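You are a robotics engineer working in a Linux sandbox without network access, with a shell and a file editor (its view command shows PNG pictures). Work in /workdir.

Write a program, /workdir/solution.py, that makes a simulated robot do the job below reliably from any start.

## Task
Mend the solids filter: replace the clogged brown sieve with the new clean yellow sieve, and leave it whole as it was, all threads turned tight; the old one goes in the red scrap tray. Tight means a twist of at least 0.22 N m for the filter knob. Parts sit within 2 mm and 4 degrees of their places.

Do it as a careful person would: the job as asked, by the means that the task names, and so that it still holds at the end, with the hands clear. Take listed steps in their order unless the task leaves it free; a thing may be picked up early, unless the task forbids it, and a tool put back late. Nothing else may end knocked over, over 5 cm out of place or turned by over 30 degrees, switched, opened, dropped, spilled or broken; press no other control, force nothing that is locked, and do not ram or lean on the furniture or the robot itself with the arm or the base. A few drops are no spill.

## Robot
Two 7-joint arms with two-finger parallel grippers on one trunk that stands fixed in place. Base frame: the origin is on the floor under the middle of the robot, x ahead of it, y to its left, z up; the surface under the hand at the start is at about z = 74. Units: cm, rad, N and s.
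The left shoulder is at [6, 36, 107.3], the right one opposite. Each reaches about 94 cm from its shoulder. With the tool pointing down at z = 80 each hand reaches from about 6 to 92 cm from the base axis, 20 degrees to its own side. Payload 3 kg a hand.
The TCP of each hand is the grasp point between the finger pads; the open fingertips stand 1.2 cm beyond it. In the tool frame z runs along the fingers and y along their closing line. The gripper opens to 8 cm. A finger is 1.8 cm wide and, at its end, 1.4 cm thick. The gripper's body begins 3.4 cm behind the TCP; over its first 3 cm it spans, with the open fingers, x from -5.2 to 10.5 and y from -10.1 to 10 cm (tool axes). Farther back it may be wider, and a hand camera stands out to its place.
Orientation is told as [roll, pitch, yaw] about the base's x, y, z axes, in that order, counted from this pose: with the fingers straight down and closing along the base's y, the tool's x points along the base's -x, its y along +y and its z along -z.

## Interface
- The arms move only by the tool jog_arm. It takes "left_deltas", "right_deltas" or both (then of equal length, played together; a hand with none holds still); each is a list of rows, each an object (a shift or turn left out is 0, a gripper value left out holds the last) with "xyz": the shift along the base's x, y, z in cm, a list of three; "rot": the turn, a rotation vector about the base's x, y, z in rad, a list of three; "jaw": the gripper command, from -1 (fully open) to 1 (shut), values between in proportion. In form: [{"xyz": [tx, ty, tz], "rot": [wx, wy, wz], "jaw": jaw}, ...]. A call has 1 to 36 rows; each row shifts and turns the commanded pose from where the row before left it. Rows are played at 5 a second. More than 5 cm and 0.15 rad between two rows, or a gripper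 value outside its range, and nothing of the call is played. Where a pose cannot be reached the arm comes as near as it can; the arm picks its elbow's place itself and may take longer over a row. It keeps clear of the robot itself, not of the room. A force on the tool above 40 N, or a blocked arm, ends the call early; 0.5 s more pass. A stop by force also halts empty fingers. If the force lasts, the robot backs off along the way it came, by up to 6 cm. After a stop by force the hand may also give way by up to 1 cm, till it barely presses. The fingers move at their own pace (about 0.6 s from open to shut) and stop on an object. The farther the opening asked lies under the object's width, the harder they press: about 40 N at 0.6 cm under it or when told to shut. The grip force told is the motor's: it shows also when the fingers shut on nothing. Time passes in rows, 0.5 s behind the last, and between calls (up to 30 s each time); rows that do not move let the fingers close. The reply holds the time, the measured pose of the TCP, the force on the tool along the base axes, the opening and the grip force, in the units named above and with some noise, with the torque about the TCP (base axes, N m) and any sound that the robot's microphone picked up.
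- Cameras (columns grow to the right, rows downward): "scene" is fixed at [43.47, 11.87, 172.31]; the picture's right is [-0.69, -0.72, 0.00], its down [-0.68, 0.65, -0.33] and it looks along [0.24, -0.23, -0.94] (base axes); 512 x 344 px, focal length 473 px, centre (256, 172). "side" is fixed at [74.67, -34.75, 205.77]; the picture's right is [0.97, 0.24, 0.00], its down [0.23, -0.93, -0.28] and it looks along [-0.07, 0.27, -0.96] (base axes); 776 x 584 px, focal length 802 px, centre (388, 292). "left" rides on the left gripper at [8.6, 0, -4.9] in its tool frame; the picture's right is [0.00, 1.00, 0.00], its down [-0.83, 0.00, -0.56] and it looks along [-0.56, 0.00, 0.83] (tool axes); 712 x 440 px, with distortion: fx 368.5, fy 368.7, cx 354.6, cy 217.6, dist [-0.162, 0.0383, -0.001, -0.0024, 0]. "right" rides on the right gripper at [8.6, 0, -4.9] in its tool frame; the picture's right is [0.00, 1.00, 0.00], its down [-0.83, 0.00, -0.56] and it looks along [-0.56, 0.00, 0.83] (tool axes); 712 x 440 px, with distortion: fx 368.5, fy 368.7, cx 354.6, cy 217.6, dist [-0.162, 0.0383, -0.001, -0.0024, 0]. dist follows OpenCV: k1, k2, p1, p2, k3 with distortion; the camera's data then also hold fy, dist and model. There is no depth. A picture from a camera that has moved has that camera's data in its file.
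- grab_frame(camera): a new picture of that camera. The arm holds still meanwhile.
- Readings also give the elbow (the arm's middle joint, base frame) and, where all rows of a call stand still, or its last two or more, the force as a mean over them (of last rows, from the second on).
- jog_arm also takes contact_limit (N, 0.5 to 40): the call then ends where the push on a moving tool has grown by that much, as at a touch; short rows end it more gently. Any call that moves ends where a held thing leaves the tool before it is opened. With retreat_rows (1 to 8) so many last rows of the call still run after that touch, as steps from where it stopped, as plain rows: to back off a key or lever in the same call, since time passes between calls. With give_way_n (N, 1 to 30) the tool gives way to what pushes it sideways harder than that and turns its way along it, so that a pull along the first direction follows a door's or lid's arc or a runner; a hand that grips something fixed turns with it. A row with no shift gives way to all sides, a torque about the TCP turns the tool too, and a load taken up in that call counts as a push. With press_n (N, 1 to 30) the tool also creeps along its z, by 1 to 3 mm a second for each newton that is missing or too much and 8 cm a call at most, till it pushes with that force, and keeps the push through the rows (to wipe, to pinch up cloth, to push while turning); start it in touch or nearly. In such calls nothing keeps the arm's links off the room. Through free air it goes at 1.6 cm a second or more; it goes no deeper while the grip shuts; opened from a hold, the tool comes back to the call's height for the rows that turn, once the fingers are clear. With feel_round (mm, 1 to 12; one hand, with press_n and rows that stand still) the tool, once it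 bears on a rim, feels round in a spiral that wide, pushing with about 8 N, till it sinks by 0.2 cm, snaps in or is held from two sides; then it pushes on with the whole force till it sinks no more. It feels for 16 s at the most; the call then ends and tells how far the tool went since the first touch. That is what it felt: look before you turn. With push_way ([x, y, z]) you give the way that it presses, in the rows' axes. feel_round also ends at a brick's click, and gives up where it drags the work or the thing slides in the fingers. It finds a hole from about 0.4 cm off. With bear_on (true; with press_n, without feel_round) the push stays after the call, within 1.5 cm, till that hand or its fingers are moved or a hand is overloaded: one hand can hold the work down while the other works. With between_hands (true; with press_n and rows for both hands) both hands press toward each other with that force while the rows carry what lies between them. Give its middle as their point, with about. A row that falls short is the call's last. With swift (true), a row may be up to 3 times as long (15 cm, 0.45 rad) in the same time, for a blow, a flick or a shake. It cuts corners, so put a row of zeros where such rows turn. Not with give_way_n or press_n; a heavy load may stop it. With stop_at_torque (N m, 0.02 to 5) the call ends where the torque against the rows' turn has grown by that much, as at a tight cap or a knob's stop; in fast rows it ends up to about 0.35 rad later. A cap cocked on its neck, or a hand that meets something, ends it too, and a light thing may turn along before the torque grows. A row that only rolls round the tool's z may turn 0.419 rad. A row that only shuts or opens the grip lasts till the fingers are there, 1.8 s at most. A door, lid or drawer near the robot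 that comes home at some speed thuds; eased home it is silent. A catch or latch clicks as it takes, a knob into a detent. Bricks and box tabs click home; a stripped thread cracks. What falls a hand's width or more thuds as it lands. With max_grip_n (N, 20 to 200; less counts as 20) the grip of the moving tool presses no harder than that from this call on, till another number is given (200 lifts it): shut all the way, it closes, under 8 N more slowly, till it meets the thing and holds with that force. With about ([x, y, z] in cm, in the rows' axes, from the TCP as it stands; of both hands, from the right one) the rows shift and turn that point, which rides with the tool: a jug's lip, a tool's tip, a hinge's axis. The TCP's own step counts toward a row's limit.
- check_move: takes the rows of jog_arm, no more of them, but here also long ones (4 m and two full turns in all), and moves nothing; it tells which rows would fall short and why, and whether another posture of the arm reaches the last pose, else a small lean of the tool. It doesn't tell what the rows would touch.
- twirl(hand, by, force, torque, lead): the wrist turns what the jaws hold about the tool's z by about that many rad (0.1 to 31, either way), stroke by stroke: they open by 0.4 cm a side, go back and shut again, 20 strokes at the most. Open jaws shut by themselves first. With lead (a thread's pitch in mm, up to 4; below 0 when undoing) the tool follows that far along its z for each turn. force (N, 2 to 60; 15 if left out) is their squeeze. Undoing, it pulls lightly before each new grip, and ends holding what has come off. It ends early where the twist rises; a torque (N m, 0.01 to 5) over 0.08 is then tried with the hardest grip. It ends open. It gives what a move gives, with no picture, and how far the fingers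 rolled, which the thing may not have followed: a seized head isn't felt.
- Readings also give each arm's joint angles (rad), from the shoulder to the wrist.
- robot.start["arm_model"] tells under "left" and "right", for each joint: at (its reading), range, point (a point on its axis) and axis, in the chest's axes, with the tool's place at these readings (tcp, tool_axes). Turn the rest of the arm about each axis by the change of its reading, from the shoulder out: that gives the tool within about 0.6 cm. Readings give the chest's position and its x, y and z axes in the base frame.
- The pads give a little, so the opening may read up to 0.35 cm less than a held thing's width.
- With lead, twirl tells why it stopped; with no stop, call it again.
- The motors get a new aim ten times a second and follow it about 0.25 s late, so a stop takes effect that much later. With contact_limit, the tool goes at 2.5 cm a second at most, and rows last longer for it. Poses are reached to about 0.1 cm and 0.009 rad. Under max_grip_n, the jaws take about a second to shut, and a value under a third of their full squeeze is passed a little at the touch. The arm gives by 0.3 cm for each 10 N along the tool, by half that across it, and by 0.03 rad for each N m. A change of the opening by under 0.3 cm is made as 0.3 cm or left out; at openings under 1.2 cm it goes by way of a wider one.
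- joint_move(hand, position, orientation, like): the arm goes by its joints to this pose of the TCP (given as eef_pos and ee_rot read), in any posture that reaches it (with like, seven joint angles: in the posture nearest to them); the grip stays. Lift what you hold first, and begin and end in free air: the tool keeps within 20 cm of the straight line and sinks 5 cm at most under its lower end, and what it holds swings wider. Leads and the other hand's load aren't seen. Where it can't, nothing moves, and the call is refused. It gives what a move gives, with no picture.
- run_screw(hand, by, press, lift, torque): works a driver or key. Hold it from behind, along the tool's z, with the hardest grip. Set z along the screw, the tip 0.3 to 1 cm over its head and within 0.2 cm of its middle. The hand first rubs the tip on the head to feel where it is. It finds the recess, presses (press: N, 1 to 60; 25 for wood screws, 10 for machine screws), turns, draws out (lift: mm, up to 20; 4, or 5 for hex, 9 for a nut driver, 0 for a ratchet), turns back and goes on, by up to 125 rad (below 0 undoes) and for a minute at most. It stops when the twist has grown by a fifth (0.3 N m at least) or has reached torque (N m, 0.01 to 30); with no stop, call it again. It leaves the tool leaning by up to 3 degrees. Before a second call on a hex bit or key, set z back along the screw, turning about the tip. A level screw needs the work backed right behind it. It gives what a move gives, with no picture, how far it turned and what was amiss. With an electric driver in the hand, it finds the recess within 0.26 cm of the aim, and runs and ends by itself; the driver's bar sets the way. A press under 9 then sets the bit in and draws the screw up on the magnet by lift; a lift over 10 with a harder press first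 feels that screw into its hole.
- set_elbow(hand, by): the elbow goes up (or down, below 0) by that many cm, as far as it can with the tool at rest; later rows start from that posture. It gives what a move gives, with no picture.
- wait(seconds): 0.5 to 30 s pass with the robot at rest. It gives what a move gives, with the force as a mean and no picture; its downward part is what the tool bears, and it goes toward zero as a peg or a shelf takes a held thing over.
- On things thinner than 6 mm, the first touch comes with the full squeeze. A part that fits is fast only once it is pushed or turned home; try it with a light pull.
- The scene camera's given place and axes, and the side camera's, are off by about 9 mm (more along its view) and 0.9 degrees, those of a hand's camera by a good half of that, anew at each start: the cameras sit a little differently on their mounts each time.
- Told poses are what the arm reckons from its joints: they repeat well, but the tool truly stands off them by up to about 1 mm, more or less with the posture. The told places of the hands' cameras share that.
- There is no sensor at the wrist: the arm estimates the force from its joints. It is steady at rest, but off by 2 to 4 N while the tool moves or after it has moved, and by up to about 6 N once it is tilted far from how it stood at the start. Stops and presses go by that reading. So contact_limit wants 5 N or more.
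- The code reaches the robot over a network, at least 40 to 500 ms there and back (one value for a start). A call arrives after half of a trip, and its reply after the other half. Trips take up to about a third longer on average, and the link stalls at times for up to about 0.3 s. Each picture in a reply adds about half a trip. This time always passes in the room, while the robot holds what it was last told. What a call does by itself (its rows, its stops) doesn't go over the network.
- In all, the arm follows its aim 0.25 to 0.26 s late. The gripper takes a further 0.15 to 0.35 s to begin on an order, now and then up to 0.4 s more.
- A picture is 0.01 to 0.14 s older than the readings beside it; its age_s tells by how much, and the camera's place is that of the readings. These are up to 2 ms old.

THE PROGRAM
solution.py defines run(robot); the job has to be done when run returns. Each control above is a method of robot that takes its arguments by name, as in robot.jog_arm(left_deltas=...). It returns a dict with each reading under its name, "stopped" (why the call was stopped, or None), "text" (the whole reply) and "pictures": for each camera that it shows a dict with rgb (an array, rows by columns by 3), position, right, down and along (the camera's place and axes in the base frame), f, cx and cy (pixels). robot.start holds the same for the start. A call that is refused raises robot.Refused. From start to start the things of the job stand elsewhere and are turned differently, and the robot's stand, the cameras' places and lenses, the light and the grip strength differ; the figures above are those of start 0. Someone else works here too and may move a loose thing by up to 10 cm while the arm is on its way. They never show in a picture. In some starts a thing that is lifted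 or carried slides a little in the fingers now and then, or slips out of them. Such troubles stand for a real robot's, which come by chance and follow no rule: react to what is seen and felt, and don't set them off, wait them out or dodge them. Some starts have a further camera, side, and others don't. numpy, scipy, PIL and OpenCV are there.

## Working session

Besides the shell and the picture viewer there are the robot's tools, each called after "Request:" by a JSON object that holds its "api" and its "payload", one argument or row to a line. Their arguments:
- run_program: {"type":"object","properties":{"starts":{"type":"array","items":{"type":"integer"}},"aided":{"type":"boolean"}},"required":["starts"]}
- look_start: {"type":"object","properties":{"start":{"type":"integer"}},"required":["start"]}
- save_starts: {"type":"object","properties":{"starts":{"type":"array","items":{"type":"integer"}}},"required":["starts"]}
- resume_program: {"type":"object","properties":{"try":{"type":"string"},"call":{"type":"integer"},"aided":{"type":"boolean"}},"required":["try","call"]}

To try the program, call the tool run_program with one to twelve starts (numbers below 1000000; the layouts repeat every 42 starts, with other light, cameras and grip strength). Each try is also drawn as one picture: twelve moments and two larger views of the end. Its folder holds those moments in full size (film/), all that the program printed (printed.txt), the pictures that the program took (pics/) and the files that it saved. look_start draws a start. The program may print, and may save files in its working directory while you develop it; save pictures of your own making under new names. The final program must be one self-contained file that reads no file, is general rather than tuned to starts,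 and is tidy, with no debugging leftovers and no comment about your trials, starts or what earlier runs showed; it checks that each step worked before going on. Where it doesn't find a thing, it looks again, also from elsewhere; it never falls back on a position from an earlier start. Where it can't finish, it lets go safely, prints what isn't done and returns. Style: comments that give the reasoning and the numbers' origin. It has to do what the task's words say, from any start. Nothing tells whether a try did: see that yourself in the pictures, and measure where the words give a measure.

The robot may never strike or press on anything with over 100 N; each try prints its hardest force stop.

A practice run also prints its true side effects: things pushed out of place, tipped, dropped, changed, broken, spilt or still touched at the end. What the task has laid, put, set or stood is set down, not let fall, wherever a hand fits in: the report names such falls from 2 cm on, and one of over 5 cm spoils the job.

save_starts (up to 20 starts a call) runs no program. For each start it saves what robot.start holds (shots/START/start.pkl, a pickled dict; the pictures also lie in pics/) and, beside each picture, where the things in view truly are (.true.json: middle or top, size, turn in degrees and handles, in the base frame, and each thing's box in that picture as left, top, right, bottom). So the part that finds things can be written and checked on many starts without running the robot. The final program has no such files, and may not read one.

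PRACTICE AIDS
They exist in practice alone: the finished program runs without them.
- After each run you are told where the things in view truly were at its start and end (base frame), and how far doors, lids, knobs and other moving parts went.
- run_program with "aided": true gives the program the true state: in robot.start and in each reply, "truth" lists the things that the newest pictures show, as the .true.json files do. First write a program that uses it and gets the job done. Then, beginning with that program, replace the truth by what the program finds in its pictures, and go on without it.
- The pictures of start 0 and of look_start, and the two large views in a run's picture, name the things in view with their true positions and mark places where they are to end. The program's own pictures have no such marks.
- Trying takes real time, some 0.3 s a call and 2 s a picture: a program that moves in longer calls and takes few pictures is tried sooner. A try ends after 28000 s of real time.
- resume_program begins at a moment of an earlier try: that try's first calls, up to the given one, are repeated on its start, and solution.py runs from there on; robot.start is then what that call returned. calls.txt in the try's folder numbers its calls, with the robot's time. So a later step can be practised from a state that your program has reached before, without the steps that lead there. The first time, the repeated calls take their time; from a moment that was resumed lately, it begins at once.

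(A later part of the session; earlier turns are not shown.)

```bash
cd /workdir && head -c 29000 src/c_job.py
```

```text
# ----------------------------------------------------------------- the parts

# seat:  height of the part's foot above the filter's foot when it is in place
# grip:  the TCP's height above the part's foot; width: the opening on it
# lean:  of the hand. A sieve lies so deep that the rod would meet an upright
#        palm; leaning lets the rod pass beside it, with the TCP 0.2 cm off the axis.
# mouth: height of the bore's lower end above the foot
# bulk:  (radius, height) of the cylinders that enclose the part
Part = namedtuple('Part', 'name shape seat grip width lean mouth bulk')
SIEVE_SIZES = 2.4, 5.15, 2.15, 0.58, 0.0, ((4.0, 2.7), (1.1, 4.8))
KNOB = Part('knob', KNOB_SHAPE, 11.2, 1.3, 3.8, 0.0, 0.0, ((2.0, 1.6),))
LID = Part('lid', LID_SHAPE, 7.9, 3.2, 2.95, 0.0, 1.0, ((5.2, 1.9), (1.5, 3.3)))
BAFFLE = Part('baffle', BAFFLE_SHAPE, 7.2, 2.2, 2.3, 0.0, 0.0, ((4.1, 0.3), (1.2, 1.8)))
OLD_SIEVE = Part('brown sieve', OLD_SIEVE_SHAPE, *SIEVE_SIZES)
NEW_SIEVE = Part('yellow sieve', NEW_SIEVE_SHAPE, *SIEVE_SIZES)
CLOGGED = [OLD_SIEVE, BAFFLE, LID, KNOB]  # the stack on the rod, from below
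MENDED = [NEW_SIEVE, BAFFLE, LID, KNOB]

TABLE_Z = 74.0     # as the task tells it; the pictures then give it exactly
BOARD = 1.0        # thickness of the board that the filter and the tray stand on
TRAY_FLOOR = 0.4
RIM = 8.4          # of the bowl, above its foot
CARRY = 19.3       # TCP height above the board at which a held sieve clears the knob by 1.3 cm
PITCH = 0.125      # of the M8 thread
THREAD_END = 12.0  # height of the knob's foot where it leaves the thread, six turns up
TIGHT = 0.4        # N m: well over the 0.22 asked for, and the filter still stays in its brackets
SURE = 0.55        # right fits have a support of 0.7 or more, wrong ones up to 0.4
TRIES = 4
SETBACKS = 14      # the most that are made good before giving up


def on_rod(part):
    """The part's shape as it shows in the bowl, behind the wall and the rod."""
    if part is LID:  # its far rim vanishes against the light board
        shape = Shape(part.name, LID_EDGES, part.shape.solids)
    else:  # in the bowl's shade, either sieve shows by brightness rather than by hue
        shape = copy.copy(OLD_SIEVE_SHAPE if part is NEW_SIEVE else part.shape)
    shape.solids = list(shape.solids) + [(a, b, low - part.seat, high - part.seat)
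                                         for a, b, low, high in BOWL_SOLIDS]
    return shape


def looks_right(view, shape, pose):
    """The two sieves have the same edges, so their colour has to tell them apart.

    Against the picture's grey, the hub and rim have about 0.47 as much blue as
    green on the yellow one, and about 0.7 on the brown one.
    """
    if shape not in (NEW_SIEVE_SHAPE, OLD_SIEVE_SHAPE):
        return True
    points = np.concatenate([ring(0.75, 4.8, LIGHT)[0], ring(3.83, 2.62, LIGHT)[0]])
    colours = pick_pixels(view.rgb, view.project(pose(points))) / np.median(view.rgb, (0, 1))
    yellow = np.percentile(colours[:, 2] / (colours[:, 1] + 1e-3), 35) < 0.56
    return yellow == (shape is NEW_SIEVE_SHAPE)


def grip_on(part, pose, R):
    """The tool's pose on a part, from the axes R that it would have on an upright one."""
    aside = -0.2 * R[:, 2] * (1, 1, 0) / math.sin(NEW_SIEVE.lean)
    tipped = Pose(pose.p, turn(swing_between(UP, pose.R[:, 2])))
    return tipped @ Pose(part.grip * UP + aside, R)


# ------------------------------------------------------------------- the job

class Job:
    def __init__(self, robot):
        self.robot = robot
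        self.hands = Hand(robot, 'left'), Hand(robot, 'right')
        self.hand = None  # the one at work; the other keeps out of its way
        self.filter = Pose((0, 0, TABLE_Z + BOARD))
        self.stack = list(CLOGGED)
        self.places = {}  # by name, where each loose thing was last seen
        self.part = None  # the one being worked on
        self.astray = False  # whether that part has to be found again
        self.baffle_yaw = None
        self.opened = self.scrapped = self.tight = False

    @property
    def board(self):
        return self.filter.p[2]

    @property
    def levels(self):
        """The heights that a loose part can stand at: table, board and tray."""
        return self.board - BOARD, self.board, self.board + TRAY_FLOOR

    @property
    def filter_shape(self):
        if KNOB in self.stack:
            return CLOSED_BOWL if self.opened else WHOLE_FILTER
        return LIDDED_BOWL if LID in self.stack else OPEN_BOWL

    def on_axis(self, height):
        return self.filter.p + height * UP

    # ---- getting about

    def use_hand_for(self, place):
        """Put the hand to work that has the shorter stretch to both the place and the filter."""
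        hand = min(self.hands, key=lambda h: max(apart(h.shoulder, place),
                                                 apart(h.shoulder, self.filter.p)))
        self.use(hand)
        if not hand.calibrated:
            self.calibrate()

    def use(self, hand):
        if hand is not self.hand:
            self.hand = next(h for h in self.hands if h is not hand)
            self.retire()
            self.hand = hand

    def travel(self, goal, opening=None):
        """Up, across and down again, above everything on the table."""
        hand, here = self.hand, self.hand.pose
        safe = self.board + (ROD_TOP + 1.5 + hand.load.part.grip if hand.load else CARRY)
        if apart(here.p, goal.p) > 2.5 or np.linalg.norm(turn_vector(goal.R @ here.R.T)) > 0.3:
            if here.p[2] < safe - 0.5:
                hand.go(raised(here, safe - here.p[2]))
            above = raised(goal, max(safe - goal.p[2], 0))
            if hand.load or not hand.swing_to(above):
                hand.go(above, opening=opening)
        hand.go(goal, opening=opening)

    def retire(self):
        """Back near its shoulder, where it is out of the other arm's way."""
        self.travel(Pose(self.hand.shoulder * (1, 0.85, 1) + (25, 0, 3), attitude(0)))

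    def attitudes(self, place, lean):
        """Ways to hold the hand over a place, the best first.

        Leaning straight towards the shoulder would bring the hand in line with
        the forearm, so the lean is turned aside, by choice away from the wall.
        """
        hand = self.hand
        steps = sorted(range(-11, 13), key=abs)
        if not lean:
            return [attitude(0.26 * k) for k in steps[:13]]
        usual = hand.facing(place) + 1.04 * hand.side
        choices = [attitude(usual + 0.26 * k * hand.side, lean) for k in steps]
        heights = self.board + 5, self.board + CARRY + 3
        return sorted(choices, key=lambda R: -min(
            AT_EASE, *(hand.arm.ease(Pose((*place[:2], z), R)) for z in heights)))

    def roomy_attitude(self, place, part, tool_for, opening):
        """The best attitude whose pose, tool_for(R), is in reach and touches nothing."""
        room = [(min(self.room_at(tool_for(R), opening, part), 1.0), R)
                for R in self.attitudes(place, part.lean)]
        for gap, R in sorted(room, key=lambda choice: -choice[0]):
            if gap > 0 and self.hand.reaches(tool_for(R), self.board + CARRY - tool_for(R).p[2]):
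                return R
        raise Setback(f'the hand has no room for the {part.name} at {place.round(1)}')

    def look_at(self, target, distance, lean=0.0):
        """A picture with the target so far beyond the fingers, or None if out of reach."""
        hand = self.hand
        for lean in [hand.load.part.lean] if hand.load else (lean, NEW_SIEVE.lean, 0.9):
            R = self.attitudes(target, lean)[0]
            # From afar, the tool's axis runs up to the picture's edge; 24 degrees is its middle.
            goal = Pose(target - distance * R[:, 2] + 0.45 * max(distance - 14, 0) * R[:, 0] * (not hand.load), R)
            if self.room_at(goal, OPEN) > 1 and hand.arm.ease(goal) > 0.3 and hand.reaches(goal):
                self.travel(goal, None if hand.load else OPEN)
                return self.see_past_load() if hand.load else hand.look()
        return None

    def room_at(self, tool, opening, taking=None):
        """The least gap between the hand and the things on the table."""
        x, y, z = self.filter.p
        # The filter: body with knob, the two nozzles, foot plate with its brackets.
        posts = [(x, y, 5.3, z + 12.8), (x, y + 6.5, 1.6, z + 7.6), (x, y - 6.5, 1.6, z + 7.6),
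                 (x, y, 9.0, z + 1.7)]
        for part in CLOGGED + [NEW_SIEVE]:
            if part is not taking and part.name in self.places:
                x, y, z = self.places[part.name].p
                posts += [(x, y, radius, z + height) for radius, height in part.bulk]
        x, y, z = tool(hand_hull(opening)).T
        return min(np.maximum(np.hypot(x - a, y - b) - radius, z - top).min()
                   for a, b, radius, top in posts)

    # ---- finding things

    def find_in(self, view, shape, centre, radius):
        """The pose of a loose thing near the centre, or None."""
        levels = self.levels
        if view and shape is TRAY:
            view, levels = view.only_red(), [self.board]
        for z in levels[:2] if view else []:
            found = search(view, shape, np.array([*centre[:2], z]), radius, 0.4)
            # Two facing walls, which leave the tray's place open, give up to 0.6.
            if found.support > (0.65 if shape is TRAY else SURE) and looks_right(view, shape, found.pose):
                z = min(levels, key=lambda level: abs(level - found.pose.p[2]))
                start = Pose((*found.pose.p[:2], z), found.pose.R)
                return fit([view], shape, start, (1, 1, 0.02, 0, 0, 0.2 * bool(shape.period))).pose
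        return None

    def survey(self):
        """Find the filter, the tray and the new sieve, as far as they show from the start."""
        middle = np.array([68.0, 0.0, self.board])  # of where both hands can work
        views = [hand.view for hand in self.hands]
        sweep = [(hand, middle + (x, hand.shoulder[1] / 5, RIM + 24))
                 for x in (-16, -4, -28) for hand in self.hands]
        while True:
            found = max((search(view, WHOLE_FILTER, middle, 28, 1.0) for view in views),
                        key=lambda f: f.support)
            if found.support > SURE:
                break
            if not sweep:
                raise Setback('the filter was not found')
            hand, station = sweep.pop(0)
            self.use(hand)
            self.travel(Pose(station, attitude(0)))
            views = [hand.look()]
        self.filter = found.pose
        self.use_hand_for(self.filter.p)
        for shape in (NEW_SIEVE_SHAPE, TRAY):
            for view in views:
                pose = self.find_in(view, shape, self.filter.p, 38)
                if pose:
                    self.places[shape.name] = pose
                    break
            else:
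                self.locate(shape)

    def calibrate(self):
        """Fit the camera's seat and the filter's place together, from several sides."""
        hand, target, lean = self.hand, self.on_axis(RIM + 1), NEW_SIEVE.lean
        best = heading_of(self.attitudes(target, lean)[0])
        stations = [(0, 0, 10), (-1.6 * hand.side, 0, 12), (hand.facing(target) + 0.3 * hand.side, 0, 10),
                    (best + 0.4 * hand.side, lean, 13), (best, lean, 20), (best, lean, 10)]
        views = []
        for heading, tilt, distance in stations:
            R = attitude(heading, tilt)
            goal = Pose(target - distance * R[:, 2], R)
            if hand.arm.ease(goal) > 0.3 and hand.reaches(goal):
                self.travel(goal, OPEN)
                views.append(hand.look())
        if len(views) < 2:
            raise Setback(f'the {hand.name} hand does not reach the filter')
        shape = self.filter_shape
        found = search(views[-1], shape, self.filter.p, 4, 0.5)
        found = fit(views, shape, found.pose, (1, 1, 1, 0, 0, 0.2 * bool(shape.period)),
                    (12, 9, 6, 4, 3, 2, 2), (0.3, 0.3, 0.3, 0.02, 0.02, 0.02))
        if found.support < SURE:
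            raise Setback(f'the {hand.name} camera does not make out the filter')
        self.filter, hand.mount, hand.calibrated = found.pose, views[0].mount, True

    def sight_filter(self, lean):
        """Measure the rod's place anew; returns the picture."""
        # A held part hides the bowl from closer than 14 cm.
        nearest = 14 if self.hand.load else 10
        for distance, radius in ((nearest, 0.8), (17, 4), (23, 12)):
            view = self.look_at(self.on_axis(RIM), distance, lean)
            found = view and search(view, self.filter_shape, self.filter.p, radius, 0.02)
            if found and found.support > SURE:
                self.filter = Pose((*found.pose.p[:2], self.board), found.pose.R)
                return view
        raise Setback('the filter is no longer made out')

    def seated(self, view, part):
        """The part's pose if the picture shows it on the rod, or None."""
        # The knob may be anywhere from the lid up to the rod's tip.
        heights = np.arange(part.seat, ROD_TOP if part is KNOB else part.seat + 0.1, 0.4)
        found = max((search(view, on_rod(part), self.on_axis(z), 0.3, 0.3) for z in heights),
                    key=lambda f: f.support)
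        right = found.support > SURE and apart(found.pose.p, self.filter.p) < 0.35
        return found.pose if right else None

    def locate(self, shape, lean=0.0):
        """Where a loose thing stands: first where it was last seen, then all over the table."""
        last = self.places.get(shape.name)
        looks = [(last.p, 21 if shape is TRAY else 16), (last.p, 28)] if last else []
        around = [self.filter.p + (x, y, 0) for y in (22, 0, -22) for x in (-4, -22, 10)]
        if last:
            around.sort(key=lambda target: apart(target, last.p))
        for target, distance in looks + [(target, 28) for target in around]:
            if not (self.hand and self.hand.load):
                self.use_hand_for(target)
            pose = self.find_in(self.look_at(target, distance, lean), shape, target, 0.8 * distance)
            if pose:
                self.places[shape.name] = pose
                return pose
        raise Setback(f'the {shape.name} was not found')

    def see_past_load(self):
        """A picture in which the held part is measured, and then left out."""
        hand = self.hand
        view, shape = hand.look(), hand.load.part.shape
        expected = view.tool @ hand.load.grasp
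        places = np.concatenate([grid(expected.p + z * UP, 1.0, 0.1) for z in np.arange(-1.3, 0.5, 0.15)])
        slid = Pose(places[np.argmax(scan(view, shape, places, [expected.R], 0.1))], expected.R)
        yaw = 0.3 * bool(shape.period)
        found = max((fit([view], shape, start, (0.3, 0.3, 0.3, 0, 0, yaw), (9, 6, 4, 3, 2, 2))
                     for start in (expected, slid)), key=lambda f: f.support)
        # This close view gives a tilt only to 0.03 rad, so a new one needs clear evidence.
        tipped = fit([view], shape, slid, (0.5, 0.5, 0.5, 0.2, 0.2, yaw), (16, 12, 9, 6, 4, 3, 2, 2))
        change = np.linalg.norm(tipped.pose.R[:, 2] - expected.R[:, 2])
        if tipped.support > found.support + 0.1 and change > 0.05:
            found = tipped
        if found.support > 0.35:
            hand.load = hand.load._replace(grasp=view.tool.inverse() @ found.pose)
        view.blocks.append((view.tool @ hand.load.grasp)(shape.at * 1.03))
        return view

    # ---- taking and setting down

    def close_on(self, part, pose, grip):
        """Lower the open fingers from just above the part, and shut them."""
        hand = self.hand
        hand.line_up(raised(grip, hand.pose.p[2] - grip.p[2]), 0.07)
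        hand.feel_to(grip.p[2], 0.3, 7)
        if hand.pose.p[2] > grip.p[2] + 0.25:
            raise Setback(f'the fingers do not get round the {part.name}')
        hand.shut()
        if abs(hand.opening - part.width) > 0.35:
            raise Setback(f'the {part.name} is not between the fingers')
        hand.load = Load(part, hand.opening, hand.pose.inverse() @ pose, pose.tilt > 0.01)
        self.places.pop(part.name, None)

    def take_loose(self, part):
        """Pick a part up from the table, following it if it is moved meanwhile."""
        opening = part.width + 2.4
        for _ in range(TRIES):
            pose = self.locate(part.shape, part.lean)
            self.use_hand_for(pose.p)
            R = self.roomy_attitude(pose.p, part, lambda R: grip_on(part, pose, R), opening)
            self.travel(raised(grip_on(part, pose, R), 3.5), opening)
            seen = self.find_in(self.hand.look(), part.shape, pose.p, 1.5)
            if seen and apart(seen.p, pose.p) < 1.0:
                self.close_on(part, seen, grip_on(part, seen, R))
                self.hand.go(raised(self.hand.pose, 3.0), 1.0)
                return
        raise Setback(f'the {part.name} does not show from close by')

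    def take_off_rod(self, part):
        """Grip the top part of the stack and draw it off the rod."""
        pose = self.seated(self.sight_filter(part.lean), part)
        if pose is None:
            raise Setback(f'the {part.name} does not show on the rod')
        if part is KNOB:
            return self.unscrew(pose.p[2])
        if part is BAFFLE and self.baffle_yaw is None:
            self.baffle_yaw = pose.yaw
        pose = Pose(self.on_axis(part.seat), pose.R)
        grip = grip_on(part, pose, self.attitudes(pose.p, part.lean)[0])
        # On a sieve, fingers opened wider than this would land on the bowl's rim.
        opening = part.width + (0.75 if part.lean else 1.8)
        self.travel(raised(grip, ROD_TOP + 3.0 - part.seat - part.grip), opening)
        self.hand.go(raised(grip, 2.2), 1.5)
        self.close_on(part, pose, grip)
        if not self.comes_free(12):
            raise Setback(f'the {part.name} sticks in the filter')
        self.draw_off()

    def comes_free(self, force):
        """Whether the held part follows a short pull alone; if not, it is let go.

        The filter weighs 9 N and stands loose between brackets 1.5 cm high, so
        the pull ends before it could leave them.
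        """
        hand = self.hand
        z = hand.pose.p[2]
        if not hand.feel_to(z + 0.7, 0.15, force) and hand.borne < 7:
            return True
        hand.feel_to(z, 0.15, 15)
        hand.open(hand.opening + 0.9)
        return False

    def draw_off(self):
        part = self.hand.load.part
        self.stack.remove(part)
        if self.hand.feel_to(self.board + ROD_TOP + 1.0 + part.grip, 0.5, 20):
            raise Setback(f'the {part.name} sticks on the rod')

    def holding_at(self, foot, R):
        """The tool's pose, headed like R, at which the held part stands upright on foot."""
        level = self.hand.load.grasp.inverse()
        return upright(foot, heading_of(R) - heading_of(level.R)) @ level

    def stand_down(self, foot, R):
        """Lower the held part till it stands, and let go; returns whether it stood on foot."""
        hand, part = self.hand, self.hand.load.part
        goal = self.holding_at(foot, R)
        hand.go(raised(goal, hand.pose.p[2] - goal.p[2]))
        if not hand.feel_to(goal.p[2] + 0.4, 0.4, 7) or hand.pose.p[2] < goal.p[2] + 0.6:
            hand.feel_to(goal.p[2] - 0.4, 0.12, 5)
        if hand.pose.p[2] > goal.p[2] + 0.6:
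            return False
        self.places[part.name] = Pose(foot)
        hand.open(part.width + 1.5)
        hand.go(raised(hand.pose, 4.0), 2.0)
        return True

    def park(self):
        """Set the held part on a bare patch of the table, in front of the board."""
        hand, part = self.hand, self.hand.load.part
        spots = [self.filter.p + (x, y * hand.side, -BOARD)
                 for x in (-22, -33) for y in (0, -12, 12, -24, 24)]
        # Within 47 cm of a shoulder, the arm is cramped or the other one is in the way.
        spots.sort(key=lambda spot: -min(47, *(apart(spot, h.shoulder) for h in self.hands)))
        for spot in spots:
            if any(apart(spot, pose.p) < 11.5 for pose in self.places.values()):
                continue
            view = self.look_at(spot, 21)
            if view and is_bare(view, spot, part.bulk[0][0] + 1.0):
                R = self.attitudes(spot, part.lean)[0]
                self.travel(raised(self.holding_at(spot, R), 2.0))
                self.see_past_load()
                if self.stand_down(spot, R):
                    return
        raise Setback(f'there is no free place for the {part.name}')

    def scrap(self):
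        """Set the held sieve on the floor of the tray."""
        tray = self.places[TRAY.name]
        R = self.roomy_attitude(tray.p, OLD_SIEVE, lambda R: self.holding_at(tray.p, R), 4.0)
        # From just above the tray's 3 cm wall: is the tray still there?
        self.travel(raised(self.holding_at(tray.p, R), 4.5))
        seen = self.find_in(self.see_past_load(), TRAY, tray.p, 4)
        if seen is None or apart(seen.p, tray.p) > 1.5:
            self.locate(TRAY)
            raise Setback('the tray is not where it was')
        tray = self.places[TRAY.name] = seen
        if not self.stand_down(tray.p + TRAY_FLOOR * UP, R):
            raise Setback('the brown sieve does not get down to the floor of the tray')
        # The floor leaves the sieve 2.3 cm on each side.
        if apart(self.locate(OLD_SIEVE_SHAPE, OLD_SIEVE.lean).p, tray.p) > 2.3:
            raise Setback('the brown sieve is not in the tray')
        self.scrapped = True

    # ---- onto the rod

    def thread_on(self, R):
        """Bring the held part's bore onto the rod, whose pointed tip forgives 0.15 cm."""
        hand, part = self.hand, self.hand.load.part
        entry = ROD_TOP - part.mouth
        self.travel(self.holding_at(self.on_axis(ROD_TOP + 1.0), R))
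        self.see_past_load()
        goal = self.holding_at(self.on_axis(entry), R)
        hand.line_up(raised(goal, 0.4))
        # The knob only sinks 0.5 cm, down to the start of its thread, and needs a push for it.
        depth = 0.3 if part is KNOB else 0.75
        hand.feel_to(goal.p[2] - 0.9, 0.1, 6)
        for options in ({}, {'feel_round': 3}, None):
            if hand.pose.p[2] > goal.p[2] - depth:
                self.see_past_load()
            if (hand.pose @ hand.load.grasp).p[2] < self.board + entry - depth:
                return
            if options is not None:
                hand.press(5, **options)
        hand.feel_to(hand.pose.p[2] + 1.0 + part.mouth, 0.3, 7)
        self.sight_filter(part.lean)
        raise Setback(f'the {part.name} does not go onto the rod')

    def fit_on(self):
        """Slide the held part down the rod onto its seat, and let go."""
        hand, part = self.hand, self.hand.load.part
        R = self.attitudes(self.filter.p, part.lean)[0]
        self.thread_on(R)
        if part is BAFFLE:  # its spokes go back as they were
            turned = self.baffle_yaw + heading_of(hand.load.grasp.inverse().R)
            R = attitude(wrap(turned, BAFFLE_SHAPE.period))
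        if part is not KNOB:
            seat = self.holding_at(self.on_axis(part.seat), R)
            hand.go(raised(seat, hand.pose.p[2] - seat.p[2]))
            for force in (8, 12, 16):
                if not hand.feel_to(seat.p[2] + 0.35, 0.35, force) or hand.pose.p[2] < seat.p[2] + 1.5:
                    break
            hand.feel_to(seat.p[2] - 0.25, 0.1, 5)
            if hand.pose.p[2] > seat.p[2] + 1.5:
                raise Setback(f'the {part.name} sticks on its way down the rod')
        hand.open(part.width + (0.75 if part.lean else 1.5))
        self.stack.append(part)
        hand.go(raised(hand.pose, self.board + ROD_TOP + 4 - hand.pose.p[2]), 1.5)
        if self.seated(self.sight_filter(part.lean), part) is None:
            raise Setback(f'the {part.name} does not show on its seat')

    # ---- the knob

    def centre_on_knob(self, foot):
        """With the open fingers round the knob, get onto its axis and height."""
        hand = self.hand
        hand.line_up(Pose((*self.filter.p[:2], foot + KNOB.grip), attitude(heading_of(hand.pose.R))), 0.08)

    def reach_round_knob(self, foot):
        hand, grip = self.hand, Pose((*self.filter.p[:2], foot + KNOB.grip), attitude(0))
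        self.travel(raised(grip, 3.0), KNOB.width + 1.5)
        hand.line_up(raised(grip, 2.0), 0.08)
        if hand.feel_to(grip.p[2], 0.4, 8):
            raise Setback('the fingers do not get round the knob')

    def unscrew(self, foot):
        """Turn the knob, whose foot is at that height, off its thread and lift it away."""
        hand = self.hand
        self.reach_round_knob(foot)
        self.opened = True
        while foot < self.board + ROD_TOP + 0.5:
            # Each stroke uses all but 0.25 rad at either end of the wrist's range.
            hand.roll(hand.roll_room[1] - 0.25)
            self.centre_on_knob(foot)
            hand.shut()
            if abs(hand.opening - KNOB.width) > 0.4:
                raise Setback('the knob is not between the fingers')
            stroke = hand.roll_room[0] + 0.25
            hand.roll(stroke)
            foot -= PITCH * stroke / (2 * math.pi)
            if foot > self.board + THREAD_END + 0.03:
                held = Pose(hand.pose.p - KNOB.grip * UP)
                hand.load = Load(KNOB, hand.opening, hand.pose.inverse() @ held)
                if self.comes_free(7):
                    return self.draw_off()
            hand.open(KNOB.width + 1.4)
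        raise Setback('the knob does not come off')

    def tighten(self):
        """Run the knob down its thread, till it has twice withstood the full twist."""
        hand = self.hand
        pose = self.seated(self.sight_filter(0), KNOB)
        if pose is None:
            raise Setback('the knob does not show on the rod')
        self.reach_round_knob(pose.p[2])
        stops = 0
        for _ in range(8):  # a call makes nearly three turns
            z = hand.pose.p[2]
            stopped = hand.note(self.robot.twirl(hand=hand.name, by=31, force=15, torque=TIGHT,
                                                 lead=10 * PITCH))
            stops = stops + 1 if 'rose to the torque' in (stopped or '') else 0
            if stops == 2:
                break
            self.centre_on_knob(max(hand.pose.p[2] - KNOB.grip, self.board + KNOB.seat))
        hand.go(raised(hand.pose, 4.0), 2.0)
        pose = self.seated(self.sight_filter(0), KNOB)
        if stops < 2 or pose is None or abs(pose.p[2] - self.board - KNOB.seat) > 0.2:
            raise Setback('the knob is not tight on the lid')
        self.tight = True

    # ---- the plan

    def step(self):
        """Do the next thing that the state of the work calls for."""
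        right_so_far = self.stack == MENDED[:len(self.stack)]
        wanted = MENDED[len(self.stack):][:1] if right_so_far and self.scrapped else []
        load = self.hand.load
        if load and load.part is OLD_SIEVE:
            self.scrap()
        elif load:
            self.fit_on() if [load.part] == wanted and not load.askew else self.park()
        elif self.astray:
            self.find_again()
        elif not right_so_far:
            self.part = self.stack[-1]
            if self.part is OLD_SIEVE:
                self.use_hand_for(self.places[TRAY.name].p)
                self.use_hand_for(self.locate(TRAY).p)
            else:
                self.use_hand_for(self.filter.p)
            self.take_off_rod(self.part)
        elif not self.scrapped or wanted:
            self.part = wanted[0] if wanted else OLD_SIEVE
            self.use_hand_for(self.places[self.part.name].p)
            self.take_loose(self.part)
        else:
            self.part = KNOB
            self.use_hand_for(self.filter.p)
            self.tighten()

    def back_off(self):
        """After a setback: straight up and clear, with empty fingers opened first."""
        hand = self.hand
        if not hand.load:
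            self.astray = self.part is not None
            if self.astray and self.part.name not in self.places:
                self.places[self.part.name] = Pose((*hand.pose.p[:2], self.board))
            if self.astray and hand.opening < self.part.width + 0.5:
                hand.open(self.part.width + 0.75)
        if hand.pose.p[2] < self.board + CARRY - 0.5:
            hand.feel_to(self.board + CARRY, 0.5, 20)
        if abs(hand.reading[hand.name + '_elbow'][1]) > abs(hand.shoulder[1]) + 9:
            hand.note(self.robot.set_elbow(hand=hand.name, by=20))  # up is away from the wall

    def find_again(self):
        """The part may have dropped back onto the rod, or anywhere else."""
        part = self.part
        self.stack = [other for other in self.stack if other is not part]
        if apart(self.places[part.name].p, self.filter.p) < 8:
            view = self.look_at(self.on
```

```bash
cd /workdir && tail -c +29001 src/c_job.py; cat src/d_exp.py; cat src/dev.py; cat mk.sh
```

```text
_axis(RIM), 10, part.lean)
            if view and self.seated(view, part):
                self.stack.append(part)
                del self.places[part.name]
        if part not in self.stack:
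            self.locate(part.shape, part.lean)
        self.astray = False

    def work(self):
        setbacks, surveyed, clear = 0, False, True
        while not self.tight:
            try:
                if not clear:
                    self.back_off()
                    clear = True
                if not surveyed:
                    self.survey()
                    surveyed = True
                self.step()
            except Setback as setback:
                print(f'Setback: {setback}.')
                setbacks, clear = setbacks + 1, self.hand is None
                if setbacks > SETBACKS or sum(hand.knocks for hand in self.hands) > 2:
                    return

    def leave(self):
        """Set down what is still held, and take the hand away."""
        for action in (self.back_off, lambda: self.hand.load and self.park(), self.retire):
            try:
                if self.hand:
                    action()
            except Setback as setback:
                print(f'While leaving: {setback}.')

    def left_undone(self):
        missing = [part for k, part in enumerate(MENDED) if self.stack[:k + 1] != MENDED[:k + 1]]
        return (['the brown sieve is not in the tray'] * (not self.scrapped)
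                + [f'the {part.name} is not fitted' for part in missing]
                + ['the knob is not tight'] * (not self.tight))


def run(robot):
    job = Job(robot)
    job.work()
    job.leave()
    undone = job.left_undone()
    print('Not done: ' + '; '.join(undone) + '.' if undone else 'The filter is mended.')

NAMES = {'knob': 'filter knob', 'lid': 'clear filter lid', 'baffle': 'blue baffle', 'brown sieve': 'clogged brown sieve', 'yellow sieve': 'clean yellow sieve'}
def run(robot):
    J = Job(robot); J.survey()
    rng = np.random.default_rng(int(robot.start['pictures']['left']['rgb'].sum()))
    def truth(part):
        for cam in (J.hand.name, 'scene', 'side'):
            try: r = robot.grab_frame(camera=cam)
            except robot.Refused: continue
            for t in r['truth']:
                if t['name'] == NAMES[part.name]: return t
    for part in (KNOB, LID, BAFFLE, OLD_SIEVE, NEW_SIEVE):
        for attempt in range(4):
            try:
                J.part = part
                if part in J.stack:
                    J.use_hand_for(J.places[TRAY.name].p if part is OLD_SIEVE else J.filter.p); J.take_off_rod(part)
                else:
                    J.use_hand_for(J.places[part.name].p); J.take_loose(part)
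                h = J.hand
                a = rng.uniform(-.6, .6) + (math.pi if part not in (OLD_SIEVE, NEW_SIEVE) else 1.3 * math.pi if part is OLD_SIEVE else .7 * math.pi)
                u = np.array([math.cos(a), math.sin(a), 0]); d = rng.uniform(0.5, 20); way = rng.choice([-1, 1])
                R = J.attitudes(J.filter.p, part.lean)[0]
                J.travel(J.holding_at(J.on_axis(ROD_TOP + 1.5) + u * (d - way * 3.5), R))
                h.load = None
                h.jog([{'xyz': (2 * way * u).tolist(), 'jaw': 1 - 2 * (part.width + 1) / 8}] * 3)
                J.back_off()
                J.look_at(J.filter.p + u * d, 22)
                t = truth(part)
                if t is None: _log('LAND', part.name, 'unseen'); break
                c = np.array(t['centre']); rel = c - J.filter.p
                _log('LAND', part.name, f'd {d:.1f} way {way} ->', rel.round(1), f'r {math.hypot(*rel[:2]):.1f}', 'tilt', t['tilt'], t['foot_top_z'], t['centre'], t['yaw'])
                if math.hypot(*rel[:2]) < .3 and t['tilt'] < 3:
                    J.stack.append(part); J.places.pop(part.name, None); continue
                J.places[part.name] = Pose((*c[:2], t['foot_top_z'][0]))
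                if t['tilt'] > 2 or t['foot_top_z'][0] > 75.6:
                    for hd, lean, dist in ((0, 0, 14), (-1.5 * h.side, 0, 14), (None, .58, 14)):
                        R = J.attitudes(c, lean)[0] if hd is None else attitude(hd)
                        g = Pose(c - dist * R[:, 2], R); g.p[2] = max(g.p[2], J.board + 16)
                        if h.reaches(g): J.travel(g, 8); _log('VIEW', h.look().n)
                    break
                if part is NEW_SIEVE or part is OLD_SIEVE:
                    if attempt >= 1: break
            except Setback as e:
                _log('Setback', e)
                try: J.back_off()
                except Setback: pass
                if part not in J.stack: break
#!/bin/bash
cd /workdir; cat src/a_vision.py src/b_hand.py src/c_job.py "$@" dev.py > solution.py; python3 -m py_compile solution.pycat: src/dev.py: No such file or directory
```

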